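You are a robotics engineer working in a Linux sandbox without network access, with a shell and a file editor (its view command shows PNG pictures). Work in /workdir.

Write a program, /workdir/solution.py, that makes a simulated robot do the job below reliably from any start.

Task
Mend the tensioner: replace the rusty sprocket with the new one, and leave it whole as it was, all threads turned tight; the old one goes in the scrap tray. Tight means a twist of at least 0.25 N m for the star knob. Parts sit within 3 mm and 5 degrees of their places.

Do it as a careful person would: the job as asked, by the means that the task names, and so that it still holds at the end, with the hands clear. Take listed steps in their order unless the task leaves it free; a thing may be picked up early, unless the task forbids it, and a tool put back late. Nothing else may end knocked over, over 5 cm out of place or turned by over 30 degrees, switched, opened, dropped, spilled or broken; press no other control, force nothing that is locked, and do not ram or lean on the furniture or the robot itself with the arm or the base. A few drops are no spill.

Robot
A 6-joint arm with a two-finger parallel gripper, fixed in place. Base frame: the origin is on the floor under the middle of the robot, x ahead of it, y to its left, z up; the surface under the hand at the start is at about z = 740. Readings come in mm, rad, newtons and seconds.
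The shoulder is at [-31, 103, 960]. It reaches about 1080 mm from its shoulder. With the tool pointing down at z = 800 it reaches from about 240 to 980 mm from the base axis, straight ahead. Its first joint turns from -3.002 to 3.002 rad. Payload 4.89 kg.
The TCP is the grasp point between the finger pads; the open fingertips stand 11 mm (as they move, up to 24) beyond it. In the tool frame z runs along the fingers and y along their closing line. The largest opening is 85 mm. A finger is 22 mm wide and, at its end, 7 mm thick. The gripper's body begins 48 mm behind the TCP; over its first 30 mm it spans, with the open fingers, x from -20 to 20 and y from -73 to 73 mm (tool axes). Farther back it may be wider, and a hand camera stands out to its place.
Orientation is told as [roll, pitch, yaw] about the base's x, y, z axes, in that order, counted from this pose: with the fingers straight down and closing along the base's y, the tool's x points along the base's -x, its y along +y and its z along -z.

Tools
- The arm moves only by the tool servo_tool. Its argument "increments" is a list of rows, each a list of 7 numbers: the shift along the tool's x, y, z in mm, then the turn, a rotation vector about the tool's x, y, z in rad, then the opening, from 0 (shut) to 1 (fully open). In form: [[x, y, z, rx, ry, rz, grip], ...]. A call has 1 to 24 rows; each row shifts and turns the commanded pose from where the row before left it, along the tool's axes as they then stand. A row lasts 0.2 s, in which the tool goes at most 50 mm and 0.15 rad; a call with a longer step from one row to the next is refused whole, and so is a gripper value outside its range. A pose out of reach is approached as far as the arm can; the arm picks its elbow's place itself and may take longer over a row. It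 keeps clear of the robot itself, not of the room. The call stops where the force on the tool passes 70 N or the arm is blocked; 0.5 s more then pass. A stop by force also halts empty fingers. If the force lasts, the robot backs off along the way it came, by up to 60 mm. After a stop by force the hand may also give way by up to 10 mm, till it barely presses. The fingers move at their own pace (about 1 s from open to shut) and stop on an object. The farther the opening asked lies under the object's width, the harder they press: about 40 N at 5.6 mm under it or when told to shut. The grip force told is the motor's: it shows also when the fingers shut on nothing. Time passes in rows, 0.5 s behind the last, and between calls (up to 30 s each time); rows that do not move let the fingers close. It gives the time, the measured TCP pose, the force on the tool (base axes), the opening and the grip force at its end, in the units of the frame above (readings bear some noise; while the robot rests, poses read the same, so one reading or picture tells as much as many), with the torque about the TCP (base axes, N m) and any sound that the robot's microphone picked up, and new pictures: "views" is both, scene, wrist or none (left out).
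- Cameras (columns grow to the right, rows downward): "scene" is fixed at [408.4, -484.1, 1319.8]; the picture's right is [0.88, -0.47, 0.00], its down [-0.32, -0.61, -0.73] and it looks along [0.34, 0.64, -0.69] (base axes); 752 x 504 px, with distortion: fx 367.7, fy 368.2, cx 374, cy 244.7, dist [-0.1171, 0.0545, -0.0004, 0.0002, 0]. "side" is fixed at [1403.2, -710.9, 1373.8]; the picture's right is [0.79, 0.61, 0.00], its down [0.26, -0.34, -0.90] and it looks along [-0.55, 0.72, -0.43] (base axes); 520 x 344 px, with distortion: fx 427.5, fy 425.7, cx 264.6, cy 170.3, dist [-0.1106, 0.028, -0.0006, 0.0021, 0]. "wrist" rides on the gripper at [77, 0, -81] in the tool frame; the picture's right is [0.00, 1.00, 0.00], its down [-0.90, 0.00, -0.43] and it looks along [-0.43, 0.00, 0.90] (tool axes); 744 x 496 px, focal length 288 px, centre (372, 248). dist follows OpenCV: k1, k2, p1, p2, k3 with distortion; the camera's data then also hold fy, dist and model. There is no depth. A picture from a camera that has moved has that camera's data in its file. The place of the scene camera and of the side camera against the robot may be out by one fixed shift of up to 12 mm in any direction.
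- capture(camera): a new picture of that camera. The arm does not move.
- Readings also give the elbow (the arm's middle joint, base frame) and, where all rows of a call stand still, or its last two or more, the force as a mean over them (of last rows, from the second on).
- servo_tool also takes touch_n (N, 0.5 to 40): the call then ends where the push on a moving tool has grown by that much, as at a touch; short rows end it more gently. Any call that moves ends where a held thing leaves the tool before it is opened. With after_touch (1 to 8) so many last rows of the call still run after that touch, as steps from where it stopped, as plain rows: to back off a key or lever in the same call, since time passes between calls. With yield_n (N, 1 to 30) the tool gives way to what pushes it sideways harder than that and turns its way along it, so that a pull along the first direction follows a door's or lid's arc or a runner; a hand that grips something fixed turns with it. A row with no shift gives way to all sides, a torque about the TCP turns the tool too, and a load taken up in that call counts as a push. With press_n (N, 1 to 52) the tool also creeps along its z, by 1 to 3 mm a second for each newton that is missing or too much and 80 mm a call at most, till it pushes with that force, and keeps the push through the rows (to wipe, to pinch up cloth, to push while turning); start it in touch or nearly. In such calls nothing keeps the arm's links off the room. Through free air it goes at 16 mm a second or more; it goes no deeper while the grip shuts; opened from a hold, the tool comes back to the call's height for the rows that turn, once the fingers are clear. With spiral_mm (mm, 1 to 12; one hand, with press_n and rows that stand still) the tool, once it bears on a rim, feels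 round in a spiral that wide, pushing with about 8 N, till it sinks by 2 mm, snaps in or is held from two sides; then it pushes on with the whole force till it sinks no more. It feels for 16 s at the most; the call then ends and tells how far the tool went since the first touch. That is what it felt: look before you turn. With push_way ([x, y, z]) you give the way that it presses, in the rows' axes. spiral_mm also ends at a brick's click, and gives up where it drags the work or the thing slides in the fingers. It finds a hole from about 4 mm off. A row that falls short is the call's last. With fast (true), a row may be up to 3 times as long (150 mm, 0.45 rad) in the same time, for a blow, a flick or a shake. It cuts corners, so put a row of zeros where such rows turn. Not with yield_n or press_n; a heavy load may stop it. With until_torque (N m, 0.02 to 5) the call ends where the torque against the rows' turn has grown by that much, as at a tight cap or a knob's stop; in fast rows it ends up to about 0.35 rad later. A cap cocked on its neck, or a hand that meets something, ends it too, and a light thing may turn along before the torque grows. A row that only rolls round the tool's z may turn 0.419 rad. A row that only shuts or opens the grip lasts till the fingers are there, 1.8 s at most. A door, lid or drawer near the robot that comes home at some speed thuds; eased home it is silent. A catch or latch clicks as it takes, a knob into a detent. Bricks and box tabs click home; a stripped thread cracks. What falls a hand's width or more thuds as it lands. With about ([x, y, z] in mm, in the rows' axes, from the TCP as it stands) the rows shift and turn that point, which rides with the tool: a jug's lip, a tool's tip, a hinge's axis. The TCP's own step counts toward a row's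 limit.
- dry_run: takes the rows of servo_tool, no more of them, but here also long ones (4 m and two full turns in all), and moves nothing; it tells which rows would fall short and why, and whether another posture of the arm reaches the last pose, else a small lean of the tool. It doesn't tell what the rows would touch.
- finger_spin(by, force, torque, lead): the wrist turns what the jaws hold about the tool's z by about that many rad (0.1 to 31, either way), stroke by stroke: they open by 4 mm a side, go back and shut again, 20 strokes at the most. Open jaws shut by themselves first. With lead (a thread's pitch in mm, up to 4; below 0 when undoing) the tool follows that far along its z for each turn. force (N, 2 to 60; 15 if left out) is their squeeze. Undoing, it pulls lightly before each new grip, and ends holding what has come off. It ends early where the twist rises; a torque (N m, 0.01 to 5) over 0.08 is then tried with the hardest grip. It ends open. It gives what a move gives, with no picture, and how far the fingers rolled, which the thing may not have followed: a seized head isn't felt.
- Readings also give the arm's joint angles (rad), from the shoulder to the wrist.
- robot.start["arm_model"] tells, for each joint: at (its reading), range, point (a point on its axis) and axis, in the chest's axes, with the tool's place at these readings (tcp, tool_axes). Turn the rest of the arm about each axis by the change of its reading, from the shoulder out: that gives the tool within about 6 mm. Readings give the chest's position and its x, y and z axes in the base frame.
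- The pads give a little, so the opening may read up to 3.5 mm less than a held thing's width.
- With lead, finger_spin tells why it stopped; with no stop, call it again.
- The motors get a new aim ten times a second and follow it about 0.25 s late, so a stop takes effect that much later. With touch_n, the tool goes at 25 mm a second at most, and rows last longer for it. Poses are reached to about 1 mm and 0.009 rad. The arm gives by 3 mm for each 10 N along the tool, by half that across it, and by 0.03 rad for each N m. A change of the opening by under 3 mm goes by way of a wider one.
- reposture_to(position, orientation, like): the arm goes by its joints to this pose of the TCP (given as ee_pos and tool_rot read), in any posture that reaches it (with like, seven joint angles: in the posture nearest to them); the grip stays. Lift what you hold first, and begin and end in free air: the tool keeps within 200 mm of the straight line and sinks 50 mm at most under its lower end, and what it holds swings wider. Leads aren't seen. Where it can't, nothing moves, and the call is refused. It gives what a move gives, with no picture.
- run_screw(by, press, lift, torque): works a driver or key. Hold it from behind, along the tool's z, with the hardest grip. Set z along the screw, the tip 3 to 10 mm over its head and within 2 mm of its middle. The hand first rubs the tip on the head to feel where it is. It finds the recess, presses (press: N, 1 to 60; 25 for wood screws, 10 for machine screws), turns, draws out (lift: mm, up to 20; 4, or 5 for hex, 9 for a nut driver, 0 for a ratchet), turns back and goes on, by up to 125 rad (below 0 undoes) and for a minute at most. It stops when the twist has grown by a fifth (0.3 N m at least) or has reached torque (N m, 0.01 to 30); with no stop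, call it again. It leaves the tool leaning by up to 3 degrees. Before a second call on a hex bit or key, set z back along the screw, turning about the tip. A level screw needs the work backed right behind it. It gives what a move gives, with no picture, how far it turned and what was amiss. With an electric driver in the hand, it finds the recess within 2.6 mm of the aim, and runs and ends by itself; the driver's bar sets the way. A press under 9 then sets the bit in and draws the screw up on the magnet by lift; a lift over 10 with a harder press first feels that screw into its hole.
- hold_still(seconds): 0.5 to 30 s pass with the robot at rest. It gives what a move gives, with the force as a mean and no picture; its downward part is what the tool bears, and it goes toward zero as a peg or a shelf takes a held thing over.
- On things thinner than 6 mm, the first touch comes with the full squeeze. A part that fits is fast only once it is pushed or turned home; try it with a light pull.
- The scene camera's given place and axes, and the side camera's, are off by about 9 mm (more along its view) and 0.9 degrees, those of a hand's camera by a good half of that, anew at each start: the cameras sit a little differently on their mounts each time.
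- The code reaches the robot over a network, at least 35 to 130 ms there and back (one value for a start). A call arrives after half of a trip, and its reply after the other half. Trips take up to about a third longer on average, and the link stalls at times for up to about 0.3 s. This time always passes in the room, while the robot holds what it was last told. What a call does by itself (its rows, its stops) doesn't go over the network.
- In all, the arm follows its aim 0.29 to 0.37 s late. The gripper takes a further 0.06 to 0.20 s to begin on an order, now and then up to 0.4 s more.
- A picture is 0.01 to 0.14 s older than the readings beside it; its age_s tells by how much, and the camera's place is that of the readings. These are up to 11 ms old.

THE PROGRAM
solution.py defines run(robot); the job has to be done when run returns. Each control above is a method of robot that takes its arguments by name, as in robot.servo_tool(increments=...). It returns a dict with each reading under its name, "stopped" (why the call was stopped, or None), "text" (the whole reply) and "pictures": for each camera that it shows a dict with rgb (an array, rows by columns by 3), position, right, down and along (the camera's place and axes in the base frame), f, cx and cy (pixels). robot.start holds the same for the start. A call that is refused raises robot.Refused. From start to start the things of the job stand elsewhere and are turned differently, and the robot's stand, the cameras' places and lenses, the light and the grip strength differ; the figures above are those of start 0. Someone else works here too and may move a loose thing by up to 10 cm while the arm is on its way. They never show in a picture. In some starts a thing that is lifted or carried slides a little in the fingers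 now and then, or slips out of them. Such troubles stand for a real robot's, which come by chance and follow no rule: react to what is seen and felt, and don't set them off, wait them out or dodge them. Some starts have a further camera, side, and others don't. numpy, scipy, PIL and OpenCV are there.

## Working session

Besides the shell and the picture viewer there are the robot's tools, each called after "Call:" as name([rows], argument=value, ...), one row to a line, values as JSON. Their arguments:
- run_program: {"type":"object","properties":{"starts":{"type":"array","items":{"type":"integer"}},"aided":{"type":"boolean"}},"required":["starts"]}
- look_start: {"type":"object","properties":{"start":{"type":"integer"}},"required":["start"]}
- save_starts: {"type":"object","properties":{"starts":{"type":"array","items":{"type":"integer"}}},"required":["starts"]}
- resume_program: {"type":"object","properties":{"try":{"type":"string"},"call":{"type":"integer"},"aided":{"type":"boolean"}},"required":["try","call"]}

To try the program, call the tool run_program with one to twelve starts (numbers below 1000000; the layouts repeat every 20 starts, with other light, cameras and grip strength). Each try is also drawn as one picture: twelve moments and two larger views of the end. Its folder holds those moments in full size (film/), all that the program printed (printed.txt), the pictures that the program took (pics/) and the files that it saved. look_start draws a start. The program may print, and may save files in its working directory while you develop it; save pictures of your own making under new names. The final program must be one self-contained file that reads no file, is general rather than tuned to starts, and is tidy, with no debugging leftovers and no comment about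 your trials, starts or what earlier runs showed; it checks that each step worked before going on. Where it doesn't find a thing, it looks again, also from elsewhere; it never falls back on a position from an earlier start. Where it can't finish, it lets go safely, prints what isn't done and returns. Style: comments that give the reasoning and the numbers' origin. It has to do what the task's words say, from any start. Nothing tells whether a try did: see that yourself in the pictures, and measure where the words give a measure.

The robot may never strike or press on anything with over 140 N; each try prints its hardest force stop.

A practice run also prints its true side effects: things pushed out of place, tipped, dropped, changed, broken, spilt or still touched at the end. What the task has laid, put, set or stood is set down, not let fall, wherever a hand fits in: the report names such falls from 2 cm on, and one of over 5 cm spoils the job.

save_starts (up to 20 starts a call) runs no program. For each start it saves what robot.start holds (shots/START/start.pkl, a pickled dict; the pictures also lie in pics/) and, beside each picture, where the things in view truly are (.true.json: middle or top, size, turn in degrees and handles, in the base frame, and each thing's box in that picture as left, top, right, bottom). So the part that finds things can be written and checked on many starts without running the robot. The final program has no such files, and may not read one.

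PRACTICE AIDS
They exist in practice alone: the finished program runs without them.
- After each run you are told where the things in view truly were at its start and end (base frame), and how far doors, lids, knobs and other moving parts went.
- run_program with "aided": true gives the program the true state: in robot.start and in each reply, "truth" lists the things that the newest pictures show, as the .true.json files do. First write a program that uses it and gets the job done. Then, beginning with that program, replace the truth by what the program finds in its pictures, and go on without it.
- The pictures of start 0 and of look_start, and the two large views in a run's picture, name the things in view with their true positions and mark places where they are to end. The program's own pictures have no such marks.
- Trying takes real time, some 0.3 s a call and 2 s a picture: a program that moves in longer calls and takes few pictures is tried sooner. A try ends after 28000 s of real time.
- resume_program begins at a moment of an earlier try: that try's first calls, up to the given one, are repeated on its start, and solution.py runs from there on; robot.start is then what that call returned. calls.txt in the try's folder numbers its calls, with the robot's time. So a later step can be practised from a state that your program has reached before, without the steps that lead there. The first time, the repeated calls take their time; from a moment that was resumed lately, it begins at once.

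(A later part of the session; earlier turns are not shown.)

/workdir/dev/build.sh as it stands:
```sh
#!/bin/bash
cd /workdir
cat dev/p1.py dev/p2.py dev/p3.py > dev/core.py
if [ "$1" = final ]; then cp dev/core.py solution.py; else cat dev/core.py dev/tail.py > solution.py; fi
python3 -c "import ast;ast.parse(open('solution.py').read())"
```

```bash
cd /workdir; cat dev/p3.py; cat dev/tail.py
```

```text
# ---------------------------------------------------------------- the job

BENCH_GUESS = 740.0  # from the robot's description; measured once the tensioner is found
REACH = 960.0        # of the hand pointing down, with a margin
TRAVEL = 130.0       # the empty hand's TCP over the bench: its tips then clear the knob by 17 mm
CARRY = STUD_TOP + 10  # a carried part's foot over the bench
TIGHT = 0.42         # N m: well over the 0.25 asked, under the 0.6 at which the pads slip


def within_reach(xy, radius):
    return np.asarray(xy[:2]) * min(1.0, radius / np.hypot(*xy[:2]))


class Job:
    def __init__(self, robot):
        self.robot, self.arm = robot, Arm(robot)
        self.bench = BENCH_GUESS
        self.frame = None    # the tensioner's frame, on the bench under the axle
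        self.ahead = 0.0     # the hand's usual yaw: across the tensioner, its camera on the robot's side
        self.stack = [OLD, COLLAR, GUARD, KNOB]  # what is on the axle, from below
        self.seen = {}       # where the loose things last were
        self.held = None     # the part in the hand
        self.grasp = None    # its pose in the tool's frame

    # ------------------------------------------------------------ getting about

    @property
    def axle(self):
        return self.frame[:2, 3]

    def seat(self, part):
        """The part's pose when it is mounted."""
        return self.frame @ pose([-GUARD_HOLES[0] if part is GUARD else 0.0, 0.0, part.seat])

    def travel(self, xy, z, yaw, pitch=0.0, opening=None):
        """Up, across and down, so that the empty hand passes over all that is on the bench."""
        arm, safe = self.arm, self.bench + TRAVEL
        if arm.aim[2] < safe - 1:
            arm.go(z=safe, pitch=arm.aim[4], step=20)
        arm.go(xy, max(z, safe), yaw, pitch, opening)
        if z < safe:
            arm.go(z=z, pitch=pitch, step=20)

    def overlook(self, xy, height=200.0):
        """A picture from above with xy in the middle of what the fingers leave free.

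        The hand stays on the near side of the instruction card, which leans behind the tensioner.
        """
        forward = heading(self.ahead)
        spot = xy[:2] + 20 * forward
        spot = spot - max(0.0, (spot - self.axle) @ forward - 130) * forward
        self.travel(within_reach(spot, 880), self.bench + height, self.ahead, opening=FULL_OPENING)
        return self.arm.look()

    def obstacles(self, but=None):
        """What stands on the bench, as boxes: pose of the foot, half length, half width, height."""
        boxes = [(self.frame @ pose([-36, 0, 0]), 82, 41, 22),    # the base plate
                 (self.frame @ pose([-125, 0, 0]), 40, 20, 42),   # the adjusting bolt and its bracket
                 (self.frame @ pose([-70, 0, 0]), 9, 9, 70),      # the pin
                 (self.frame, 7, 7, STUD_TOP)]
        standing = [(part, self.seat(part)) for part in self.stack] + list(self.seen.items())
        return boxes + [(at, *part.half, part.height) for part, at in standing if part is not but]

    def room(self, part, at, yaw):
        """The least gap between the hand, about to grip the part at this pose, and anything else."""
        half = part.width / 2 + 8
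        # The hand's half widths in x and y at some heights over its fingertips.
        levels = [(0, 11, half + 7), (20, 11, half + 13), (38, 19, half + 24), (60, 20, 68), (75, 20, 73)]
        points = [(sx * x, sy * y, part.tips + z) for z, x, y in levels
                  for sx in (-1, 1) for sy in np.linspace(-1, 1, 9)]
        points = apply(upright(at[:2, 3], at[2, 3], yaw), points)
        gaps = [np.linalg.norm(np.maximum(np.abs(apply(inverse(box), points)) - size, 0), axis=1).min()
                for box, *size in self.obstacles(but=part)]
        return min(gaps)

    def grip_yaw(self, part, at):
        """Of the yaws that grip the part, the one nearest to the usual that leaves the hand room."""
        period = part.period or np.pi / 12
        base = wrap(yaw_of(at) - self.ahead, period) if part.period else 0.0
        turns = [t for t in base + period * np.arange(-7, 8) if abs(t) < 1.75]
        if part in self.stack:
            return self.ahead + min(turns, key=lambda t: abs(t) + abs(self.arm.unwound(self.ahead + t)
                                                                     - self.arm.unwound(0.0)) * 0)
        return self.ahead + max(turns, key=lambda t: min(self.room(part, at, self.ahead + t), 15) - 2 * abs(t))

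    # ------------------------------------------------------------ finding the tensioner

    def find_tensioner(self):
        """Looks with the hand's camera at whatever any camera shows that may be the guard."""
        arm, level = self.arm, self.bench + GUARD.seat
        views = [View(picture, camera_pose(picture)) for name, picture in self.robot.start["pictures"].items()
                 if name != "wrist"] + [arm.look()]
        hints = [at[:2, 3] for view in views for at in box_guesses(GUARD, view, level)[:3]]
        hints = [xy for xy in hints if 300 < np.hypot(*xy) < REACH]
        # Hints on which several cameras agree come first; the card shows yellow guards too.
        hints.sort(key=lambda xy: np.hypot(*xy) - 1000 * sum(distance(xy, other) < 70 for other in hints))
        first = np.arctan2(arm.aim[1], arm.aim[0])
        hints += [650 * heading(first + t) for t in (0, -0.6, 0.6, -1.2, 1.2)]
        for hint in hints:
            # Till the tensioner is sure, the hand stays high and near the robot, and only leans to look.
            spot = within_reach(hint, min(np.hypot(*hint) - 60, 520))
            lean = np.arctan2(distance(spot, hint) + 80, 330) - 0.35
            if arm.move(spot, self.bench + 290, np.arctan2(hint[1], hint[0]), -lean, FULL_OPENING):
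                continue
            view = arm.look()
            for guess in box_guesses(GUARD, view, level)[:3]:
                guard, share = refine(GUARD, view, guess, 10.0, (10, 6, 3, 2))
                if share > 0.5 and np.hypot(*guard[:2, 3]) < REACH and self.measure(facing_axle(view, guard)):
                    return
        raise Impasse("the tensioner is nowhere to be seen")

    def measure(self, guard):
        """Fits guard, knob and the hand camera's mount together, to pictures from all round.

        The mount is given to some 5 mm only, and the parts' holes leave less than 1 mm of play.
        """
        arm = self.arm
        across = heading(yaw_of(guard) + np.pi / 2)
        self.ahead = yaw_of(guard) + np.pi / 2 * np.sign(across @ guard[:2, 3])
        middle, views = apply(guard, [10, 0, 0])[:2], []
        # Turn, height, lean and stand-off. Turning shows the mount's offset across the tool, leaning
        # that along it; no edge lies along the pixel rows, where it would snap to them.
        for turned, height, lean, back in ((0.2, 200, 0, 20), (1.75, 135, 0, 0), (0.8, 150, -0.45, 30),
                                           (-0.25, 130, 0, -10), (-0.9, 170, 0.35, -70), (-1.75, 135, 0, 0)):
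            yaw = self.ahead + turned
            arm.go(middle - back * heading(yaw), self.bench + height, yaw, lean)
            views.append(arm.look())
        mount_play = [6, 6, 6, 0.012, 0.012, 0.012]
        guard, = fit([(GUARD.shape, guard, [15, 15, 10, 0, 0, 0.1])], views, (24, 16, 10, 6, 3), mount_play)
        on_guard = guard @ pose([GUARD_HOLES[0], 0, GUARD.height])
        knobs = [refine(KNOB, views[3], nudged(on_guard, [0, 0, 0, 0, 0, t]), 1.0, (3, 2))
                 for t in np.arange(3) * KNOB.period / 3]
        knob = max(knobs, key=lambda f: f[1])[0]
        guard, knob = fit([(GUARD.shape, guard, [3, 3, 3, 0, 0, 0.05]), (KNOB.shape, knob, [3, 3, 3, 0, 0, 0.2])],
                          views, (3, 2, 2), mount_play)
        shares = [np.median([support(part.shape, at, view) for view in views])
                  for part, at in ((GUARD, guard), (KNOB, knob))]
        if min(shares) < 0.6:
            return False
        arm.mount = views[0].mount
        self.bench = guard[2, 3] - GUARD.seat
        self.frame = upright(knob[:2, 3], self.bench, yaw_of(guard))
        self.ahead = yaw_of(guard) + np.pi / 2 * np.sign(across @ guard[:2, 3])
        return True

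    # ------------------------------------------------------------ finding loose things

    def spot_in(self, part, view, centre, half):
        """The part's pose if this picture shows it near centre, on the bench or in the tray."""
        for level in (0.0, TRAY_FLOOR) if part is OLD else (0.0,):
            for at in detect(part, view, centre, self.bench + level, half):
                others = [(box, size) for box, *size in self.obstacles(but=part) if size[0] != TRAY_HALF]
                if part is TRAY or not any(np.all(np.abs(apply(inverse(box), at[:3, 3])[:2]) < size[:2])
                                           for box, size in others):
                    return at
        return None

    def find(self, part):
        """Looks for a loose thing where it last was, then all over the bench near the tensioner."""
        last = [self.seen.pop(part)[:2, 3]] if part in self.seen else []
        forward, along = heading(self.ahead), self.frame[:2, 0]
        around = [self.axle + u * along + v * forward
                  for u, v in ((80, 60), (80, -130), (-180, -130), (-180, 60), (300, 60), (300, -130))]
        for xy in last + around:
            at = self.spot_in(part, self.overlook(xy), xy, 220)
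            if at is not None:
                self.seen[part] = at
                return at
        raise Trouble(f"the {part.name} is not in sight")

    def free_spot(self, part):
        """The pose nearest to the axle at which the part and the hand find bare bench around them."""
        forward, along = heading(self.ahead), self.frame[:2, 0]
        for u, v in ((-20, -110), (-200, -110), (180, -110), (-20, -200)):
            centre = self.axle + u * along + v * forward
            rgb, valid, places = self.overlook(centre, 230).plan("rgb", centre, self.bench, 240, 2.0)
            light = cv2.GaussianBlur(rgb.mean(axis=2), (0, 0), 0.8)
            steps = cv2.morphologyEx(light, cv2.MORPH_GRADIENT, np.ones((3, 3))) > 0.16
            tinted = cv2.blur(np.ptp(rgb, axis=2), (3, 3)) > 0.15 * light
            bare = np.pad(valid & ~steps & ~tinted & (light > 0.5), 1)
            gap = 2.0 * cv2.distanceTransform(bare.astype(np.uint8), cv2.DIST_L2, 5)[1:-1, 1:-1]
            # An oblong part needs that gap at both its ends as well.
            for end in (part.half[0] - part.half[1]) * np.outer((-1, 1), along) / 2.0:
                shift = np.float32([[1, 0, end[0]], [0, 1, end[1]]])
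                gap = np.minimum(gap, cv2.warpAffine(2.0 * cv2.distanceTransform(
                    bare.astype(np.uint8), cv2.DIST_L2, 5)[1:-1, 1:-1], shift, gap.shape[::-1]))
            free = places[::4, ::4][gap[::4, ::4] > part.half[1] + 38]
            for xy in sorted(free, key=lambda xy: distance(xy, self.axle)):
                at = upright(xy, self.bench, yaw_of(self.frame))
                if 380 < np.hypot(*xy) < REACH - 100 and self.room(part, at, self.grip_yaw(part, at)) > 20:
                    return at
        raise Trouble(f"there is no free place for the {part.name}")

    # ------------------------------------------------------------ gripping and carrying

    def grip_height(self, part, foot):
        return foot + part.tips + tip_reach(part.width)

    def close_on(self, part, at, yaw):
        """Lowers the open fingers round the part and shuts them."""
        arm, z = self.arm, self.grip_height(part, at[2, 3])
        arm.settle(at[:2, 3], arm.aim[2], yaw, within=0.7)
        if arm.move(z=z, step=5, touch=8):
            raise Trouble(f"the fingers met something on their way down to the {part.name}")
        arm.fingers(0.0)
        if not arm.holds(part):
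            arm.fingers(part.width + 16)
            raise Trouble(f"the fingers did not find the {part.name}")
        self.take_hold(part, at)

    def take_hold(self, part, at):
        """Notes how the part, which was at this pose, sits in the shut fingers."""
        grasp = inverse(self.arm.tool) @ at
        grasp[1, 3] = 0.0  # the fingers centre it
        self.held, self.grasp = part, grasp
        self.seen.pop(part, None)
        self.grasp, _ = self.see_grasp([1.0, 0.3, 0, 0, 0, 0.03], (3, 2, 2))

    def see_grasp(self, play, reaches):
        """The held part's pose in the tool's frame as a new picture shows it; play is in tool axes."""
        view, part = self.arm.look(), self.held
        level = pose(self.grasp[:3, 3], np.eye(3))
        shape = [Carried(edge, inverse(level) @ self.grasp) for edge in part.shape]
        play = list(play[:5]) + [play[5] if part.period else 0]
        at, = fit([(shape, view.tool @ level, play)], [view], reaches)
        return inverse(view.tool) @ at @ inverse(level) @ self.grasp, support(shape, at, view)

    def carry(self, **goal):
        """A move with the held part, which is checked to be there afterwards."""
        stopped = self.arm.move(**goal)
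        if not self.arm.holds(self.held):
            part, self.held = self.held, None
            self.seen[part] = upright(self.arm.state[:2], self.bench)
            raise Trouble(f"the {part.name} has left the fingers")
        return stopped

    def foot(self):
        """The held part's pose in the base frame."""
        return self.arm.tool @ self.grasp

    def hand_for(self, at, yaw):
        """The TCP's place at which the held part has the place of at, with the hand at this yaw."""
        return at[:3, 3] - turn(yaw * UP) @ FINGERS_DOWN @ self.grasp[:3, 3]

    def bring_over(self, at, yaw):
        """Lifts the held part over the stud's height and takes it across to above at."""
        place = self.hand_for(upright(at[:2, 3], self.bench + CARRY), yaw)
        if self.arm.aim[2] < place[2] - 1 and self.carry(z=place[2], step=6):
            raise Trouble(f"the {self.held.name} does not lift")
        self.carry(xy=place, z=place[2], yaw=yaw, step=25)

    def let_go(self):
        part, at = self.held, self.foot()
        self.arm.fingers(part.width + 16)
        self.held = None
        self.arm.go(z=self.bench + TRAVEL, step=12)
        return at

    def set_down(self, at, yaw):
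        """Lowers the held part till it touches the level of at, and lets it go there."""
        part = self.held
        self.bring_over(at, yaw)
        z = self.hand_for(at, yaw)[2]
        if not self.carry(z=z + 14, step=5, touch=5):
            self.carry(z=z - 6, step=2, touch=3)
        if abs(self.foot()[2, 3] - at[2, 3]) > 5:
            raise Trouble(f"the {part.name} does not come to rest where it should")
        self.seen[part] = upright(self.let_go()[:2, 3], at[2, 3], yaw_of(at))

    def pick_up(self, part):
        """Grips a loose part. It is looked at from close by last of all, as it may have been moved."""
        at = self.find(part)
        for _ in range(4):
            yaw = self.grip_yaw(part, at)
            self.travel(at[:2, 3], self.grip_height(part, at[2, 3]) + 36, yaw, opening=part.width + 16)
            near = self.spot_in(part, self.arm.look(), at[:2, 3], 40)
            if near is None:
                at = self.find(part)
                continue
            moved = distance(near[:2, 3], at[:2, 3]) > 4 or abs(wrap(yaw_of(near) - yaw_of(at), part.period or 1)) > 0.1
            self.seen[part] = at = near
            if not moved:
                return self.close_on(part, at, yaw + wrap(yaw_of(at) - yaw, part.period) if part.period else yaw)
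        raise Trouble(f"the {part.name} is not where it was seen")

    # ------------------------------------------------------------ taking apart

    def on_axle(self, part, view):
        """The part's pose if the picture shows it on the axle."""
        seat = self.seat(part)
        if part is KNOB:
            guesses = [nudged(seat, [0, 0, up, 0, 0, t]) for up in (0, 4, 8) for t in np.arange(3) * KNOB.period / 3]
            at = max(guesses, key=lambda at: support(KNOB.shape, at, view))
            at, = fit([(KNOB.shape, at, [0.2, 0.2, 4, 0, 0, 0.3])], [view], (5, 3, 2, 2))
            share = support(KNOB.shape, at, view)
        else:
            at, share = refine(part, view, seat, 1.0, (2, 2))
        return at if share > 0.5 and distance(at[:2, 3], seat[:2, 3]) < 2.5 else None

    def view_axle(self, yaw=None):
        self.travel(self.axle + 8 * heading(self.ahead), self.bench + TRAVEL - 12,
                    self.ahead if yaw is None else yaw, opening=FULL_OPENING)
        return self.arm.look()

    def over_knob(self):
        """Puts the open fingers round the knob on its stud, facing two of its flats; returns its pose."""
        at = self.on_axle(KNOB, self.view_axle())
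        if at is None:
            raise Trouble("the star knob is not on its stud")
        yaw = self.ahead + wrap(yaw_of(at) - self.ahead, KNOB.period)
        z = self.grip_height(KNOB, at[2, 3])
        self.arm.go(self.axle, yaw=yaw, opening=KNOB.width + 18)
        self.arm.settle(self.axle, z + 22, yaw, within=0.5)
        if self.arm.move(z=z, step=5, touch=8):
            raise Trouble("the fingers met something on their way down to the star knob")
        return at

    def unscrew(self):
        """Turns the knob off its stud, and ends holding it."""
        arm = self.arm
        for _ in range(7):
            at = self.over_knob()
            arm.spin(by=-31, force=20, torque=1.0, lead=-PITCH)
            if arm.holds(KNOB):
                at = upright(self.axle, arm.state[2] - self.grip_height(KNOB, 0.0) - 3, arm.state[5])
                self.held, self.grasp = KNOB, inverse(arm.tool) @ at
                self.grasp, _ = self.see_grasp([0.5, 0.3, 4, 0, 0, 0.3], (10, 6, 3, 2))
                return
        raise Trouble("the star knob does not come off")

    def lift_off(self, part):
        """Takes the topmost part off the axle and ends holding it."""
        if part is KNOB:
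            self.unscrew()
        else:
            at = self.seat(part)
            yaw = self.ahead if part is not GUARD else min(
                (self.ahead + t for t in (-np.pi / 2, np.pi / 2)),
                key=lambda y: abs(wrap(y - np.arctan2(self.axle[1], self.axle[0]))))
            self.travel(at[:2, 3], self.bench + STUD_TOP + 30, yaw, opening=part.width + 16)
            self.close_on(part, at, yaw)
        self.stack.remove(part)

    def get(self, part):
        """Ends holding the part, from the axle if it is (back) on there, else from the bench."""
        if self.held is part:
            return
        if self.on_axle(part, self.view_axle()) is not None:
            self.stack += [] if part in self.stack else [part]
            self.seen.pop(part, None)
            self.lift_off(part)
        else:
            self.stack = [other for other in self.stack if other is not part]
            self.pick_up(part)

    def put_aside(self, part):
        if self.held is part:
            self.set_aside()
        spot = self.free_spot(part)
        self.get(part)
        yaw = self.arm.aim[5] if part is GUARD else self.grip_yaw(part, spot)
        self.set_down(spot, yaw)

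    def set_aside(self):
        raise Impasse("stuck with a part in the hand")

    def scrap(self):
        self.find(TRAY)
        self.get(OLD)
        for _ in range(4):
            tray = self.seen[TRAY]
            spot = upright(within_reach(tray[:2, 3], max(REACH - 20, np.hypot(*tray[:2, 3]) - 22)), self.bench + TRAY_FLOOR)
            self.bring_over(spot, self.ahead)
            now = self.spot_in(TRAY, self.arm.look(), tray[:2, 3], 150)
            if now is None or distance(now[:2, 3], tray[:2, 3]) < 8:
                break
            self.seen[TRAY] = now
        self.set_down(spot, self.ahead)
        old, tray = self.find(OLD), self.find(TRAY)
        if np.abs(apply(inverse(tray), old[:3, 3])[:2]).max() > TRAY_HALF - 20:
            raise Trouble("the rusty sprocket is not in the tray")

    # ------------------------------------------------------------ putting together

    def mount(self, part):
        """Lowers the part over the stud till it bears on its seat (the knob: on its thread)."""
        arm = self.arm
        if self.held is not part:
            self.pick_up(part)
        seat = nudged(self.seat(part), [0, 0, THREAD if part is KNOB else 0, 0, 0, 0])

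        def hand_yaw():
            return self.ahead if part is not GUARD else arm.state[5] + wrap(yaw_of(seat) - yaw_of(self.foot()))

        self.bring_over(seat, hand_yaw())
        grasp, share = self.see_grasp([3, 0.3, 3, 0, 0.05, 0.03], (8, 5, 3, 2, 2))
        self.note("slide", part.name, grasp[:3, 3] - self.grasp[:3, 3], share)
        yaw = hand_yaw()
        place = self.hand_for(seat, yaw)
        # The guard's holes are in its top, which may come down that much farther before they meet.
        above = self.bench + STUD_TOP + 2.5 - (11 if part is GUARD else 0) - seat[2, 3]
        arm.settle(place, place[2] + above, yaw)
        self.carry(z=place[2] - 4, step=3, touch=6)
        if self.foot()[2, 3] > seat[2, 3] + 2:
            arm.feel_in()
        self.note("seated", part.name, self.foot()[:3, 3] - seat[:3, 3])
        if abs(self.foot()[2, 3] - seat[2, 3]) > 2:
            raise Trouble(f"the {part.name} does not go down to its seat")
        self.stack.append(part)
        if part is KNOB:
            return
        self.let_go()
        if self.on_axle(part, self.view_axle()) is None:
            raise Trouble(f"the {part.name} is not seen on its seat")

    def tighten(self):
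        arm = self.arm
        self.held = None
        for _ in range(7):
            if arm.spin(by=31, force=15, torque=TIGHT, lead=PITCH):
                break
            self.over_knob()
        at = self.over_knob()
        self.note("knob", at[2, 3] - self.seat(KNOB)[2, 3])
        if at[2, 3] > self.seat(KNOB)[2, 3] + 1.5:
            raise Trouble("the star knob has not come down to the guard")
        arm.fingers(0.0)
        for _ in range(30):
            arm.move(yaw=arm.aim[5] - 0.025)
            twist = arm.reading["moment"][2]
            if twist >= TIGHT:
                break
        self.note("twist", twist)
        arm.fingers(KNOB.width + 18)

    def note(self, *what):
        pass

    def insist(self, step, *args):
        for _ in range(3):
            try:
                return step(*args)
            except Trouble as trouble:
                print(f"Trying again: {trouble}.")
        raise Impasse("too many")

    def do(self):
        self.find_tensioner()
        self.insist(self.find, NEW)
        self.insist(self.find, TRAY)
        for part in (KNOB, GUARD, COLLAR):
            self.insist(self.put_aside, part)
        self.insist(self.scrap)
        for part in (NEW, COLLAR, GUARD, KNOB):
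            self.insist(self.mount, part)
        self.insist(self.tighten)
        self.overlook(self.axle - 60 * heading(self.ahead))


def run(robot):
    job = Job(robot)
    try:
        job.do()
    except Impasse as reason:
        print(reason)


# ======== development wrapper (not part of the final program)
import pickle, traceback, inspect, time
np.set_printoptions(precision=2,suppress=True,linewidth=200)
class Spy:
    Refused=None
    def __init__(s,robot):
        s.r=robot; s.start=robot.start; s.Refused=robot.Refused; s.n=0; s.last=robot.start; s.job=None; s.views=[]
    def who(s):
        return '>'.join(f.function for f in inspect.stack()[2:][::-1] if f.function not in ('send','picture','look','go','run','do','_run','insist','call','<module>','<listcomp>','main'))[-70:]
    def __getattr__(s,name):
        f=getattr(s.r,name)
        def call(**kw):
            rep=f(**kw); s.n+=1
            if name=='capture':
                pic={k:v for k,v in rep['pictures'][kw['camera']].items() if k!='rgb'}
                j=s.job
                s.views.append(dict(n=s.n,who=s.who(),pic=pic,cam=kw['camera'],ee_pos=s.last['ee_pos'],tool_rot=s.last['tool_rot'],width=s.last['gripper_width'],truth=rep.get('truth'),
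                    mount=j and j.arm.mount,frame=j and j.frame,held=j and j.held and j.held.name,grasp=j and j.grasp,seen=j and {p.name:a for p,a in j.seen.items()}))
                cv2.imwrite(f'v{s.n:03d}.png',rep['pictures'][kw['camera']]['rgb'][:,:,::-1],[cv2.IMWRITE_PNG_COMPRESSION,6])
                print(f'#{s.n} PIC',s.who())
            elif 'ee_pos' in rep:
                s.last=rep
                extra={k:v for k,v in rep.items() if k in('fingers rolled','sound','sounds','heard')}
                print(f'#{s.n} {rep["clock"]}',s.who()[-40:],rep['ee_pos'],rep['tool_rot'],'F',rep['force'],'Mz',rep['moment'][2],'w',rep['gripper_width'],rep['grip_force'],(rep['stopped'] or '')[:110],extra or '')
            return rep
        return call
Job.note=lambda s,*w: print('NOTE',*w)
_init=Job.__init__
def _init2(s,robot):
    _init(s,robot); robot.job=s
Job.__init__=_init2
_measure=Job.measure
def _measure2(s,g):
    ok=_measure(s,g)
    if ok:
        y=np.round(yaw_of(s.frame)/(np.pi/4))*np.pi/4; uv=turn(-y*UP)@s.frame[:3,3]
        print('NOTE frame err u,v,z,deg',wrap(uv[:2],10),round(s.bench-740,2),round(np.degrees(yaw_of(s.frame)-y),2),'mount',s.arm.mount[:3,3])
    else: print('NOTE measure failed')
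    return ok
Job.measure=_measure2
_run=run
def run(robot):
    spy=Spy(robot)
    try: _run(spy)
    except Exception: print('NOTE CRASH'); traceback.print_exc(file=__import__('sys').stdout)
    pickle.dump(spy.views,open('views.pkl','wb'))
    print('NOTE end')
```

```bash
cd /workdir; dev/build.sh; ls runs/008_start0; head -20 runs/008_start0/calls.txt
```

```text
calls.txt
film
film.png
pics
printed.txt
solution.py
1 3.6 s servo_tool
2 4.8 s servo_tool
3 5.9 s servo_tool
4 7.1 s servo_tool
5 8.2 s servo_tool
6 9.4 s servo_tool
7 10.6 s servo_tool
8 11.7 s servo_tool
9 12.8 s servo_tool
10 14.0 s servo_tool
11 15.2 s servo_tool
12 16.3 s servo_tool
13 17.5 s servo_tool
14 18.6 s servo_tool
15 19.8 s servo_tool
16 20.9 s servo_tool
17 22.1 s servo_tool
18 23.3 s servo_tool
19 24.4 s servo_tool
20 25.6 s servo_tool
```

View /workdir/start0/pics/000_scene.png

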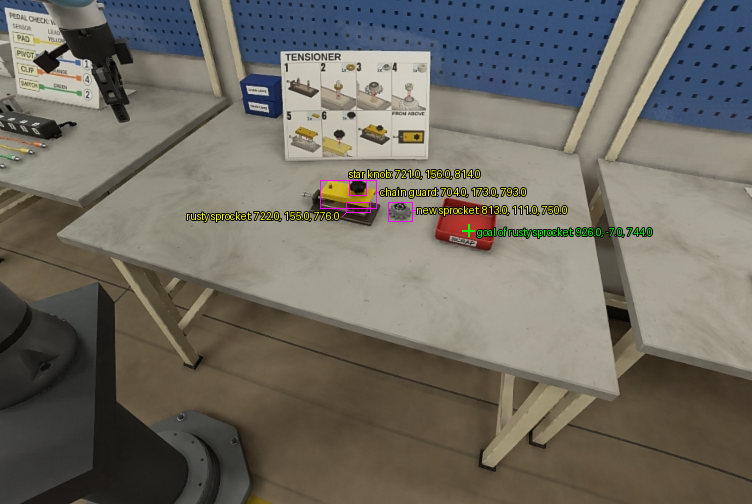

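Call:
run_program(starts=[0], aided=true)

```text
start 0: the program ran to its end; ended at 913 s after 279 calls; force stops 0; side effects: none; picture: runs/009_start0/film.png
truly, at the start (base frame, mm): new sprocket middle [813.0, 111.0, 750.0], turned 40.0 degrees; chain guard middle [704.0, 173.0, 793.0], turned -45.0 degrees; star knob middle [721.0, 156.0, 814.0], turned -45.0 degrees; rusty sprocket middle [722.0, 155.0, 776.0], turned -45.0 degrees; scrap top [926.0, -7.0, 744.0], turned -45.0 degrees
truly, at the end (base frame, mm): new sprocket middle [722.0, 156.0, 776.0], turned 40.0 degrees; chain guard middle [704.0, 174.0, 793.0], turned -45.0 degrees; star knob middle [721.0, 156.0, 814.0], turned 167.0 degrees; rusty sprocket middle [926.0, -7.0, 754.0], turned -45.0 degrees; scrap top [926.0, -7.0, 744.0], turned -45.0 degrees; scrap tray middle [926.0, -7.0, 755.0], turned -45.0 degrees; leaflet middle [863.0, 461.0, 873.0], turned -25.0 degrees
en>over_knob>move [721.3, 156.2, 857.3] [0.0, 0.0, 0.477] F [0.3, 0.3, 0.2] Mz 0.04 w 57.1 0.2  
#262 877.0 >_run_code>tighten>over_knob>settle>move [721.4, 156.5, 855.3] [0.0, 0.0, 0.477] F [-0.7, -0.2, 0.2] Mz 0.01 w 57.1 0.0  
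#263 878.1 >_run_code>tighten>over_knob>settle>move [720.8, 155.7, 855.1] [0.0, 0.0, 0.477] F [-0.2, 0.6, -0.2] Mz 0.02 w 57.1 0.0  
#264 880.1 as_main>_run_code>tighten>over_knob>move [721.0, 155.8, 833.6] [0.0, 0.0, 0.477] F [-1.3, 0.2, 0.0] Mz 0.01 w 57.1 0.1  
#265 893.8 un_module_as_main>_run_code>tighten>spin [721.1, 155.7, 833.7] [-0.002, 0.0, 0.321] F [0.6, -0.3, -1.1] Mz 0.0 w 57.8 0.0 the twist at the wrist rose to the torque asked for {'fingers rolled': 0.0}
#266 895.2 >tighten>over_knob>view_axle>travel>move [721.4, 155.7, 869.6] [-0.002, -0.002, 0.321] F [-1.2, -0.7, 0.7] Mz 0.01 w 57.8 0.0  
#267 896.9 >tighten>over_knob>view_axle>travel>move [727.2, 161.6, 869.3] [0.0, 0.0, 0.791] F [0.4, 0.2, 0.1] Mz 0.01 w 85.2 0.0  
#268 898.1 >tighten>over_knob>view_axle>travel>move [726.9, 160.7, 858.4] [0.0, 0.0, 0.791] F [-0.6, -0.8, 0.5] Mz 0.03 w 85.2 0.1  
#269 PIC _run_module_as_main>_run_code>tighten>over_knob>view_axle
#270 900.5 as_main>_run_code>tighten>over_knob>move [720.7, 155.6, 857.4] [-0.002, 0.0, 0.318] F [0.6, -0.5, -0.3] Mz 0.04 w 57.3 0.0  
#271 901.6 >_run_code>tighten>over_knob>settle>move [720.7, 155.8, 856.3] [-0.002, 0.0, 0.318] F [0.0, 0.5, -0.2] Mz -0.03 w 57.3 0.0  
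#272 903.6 as_main>_run_code>tighten>over_knob>move [720.9, 155.7, 834.2] [-0.002, 0.0, 0.318] F [-0.1, -0.2, -0.2] Mz -0.02 w 57.3 0.1  
NOTE knob 0.04329419758187214
#273 905.6 module_as_main>_run_code>tighten>fingers [720.9, 155.6, 834.3] [-0.002, 0.0, 0.318] F [1.8, -1.5, 0.6] Mz -0.13 w 38.9 39.6  
#274 906.7 un_module_as_main>_run_code>tighten>move [720.9, 155.6, 834.2] [0.0, 0.0, 0.305] F [1.3, -0.9, -0.5] Mz 0.22 w 38.9 39.5  
#275 907.9 un_module_as_main>_run_code>tighten>move [721.0, 155.6, 834.1] [0.0, 0.0, 0.283] F [0.8, -0.8, -0.5] Mz 0.55 w 38.9 39.0  
NOTE twist 0.55
#276 909.7 module_as_main>_run_code>tighten>fingers [721.0, 155.6, 834.1] [0.002, 0.0, 0.265] F [-0.2, -0.4, -0.5] Mz -0.01 w 57.0 0.1  
#277 911.0 e_as_main>_run_code>overlook>travel>move [721.1, 155.6, 869.6] [0.002, 0.0, 0.265] F [0.0, 0.5, 0.3] Mz -0.01 w 57.0 0.0  
#278 912.8 e_as_main>_run_code>overlook>travel>move [692.1, 126.8, 939.4] [-0.003, 0.002, 0.791] F [-0.3, 0.0, 0.5] Mz 0.01 w 85.1 0.2  
#279 PIC _run_module_as_main>_run_code>overlook
NOTE end
```

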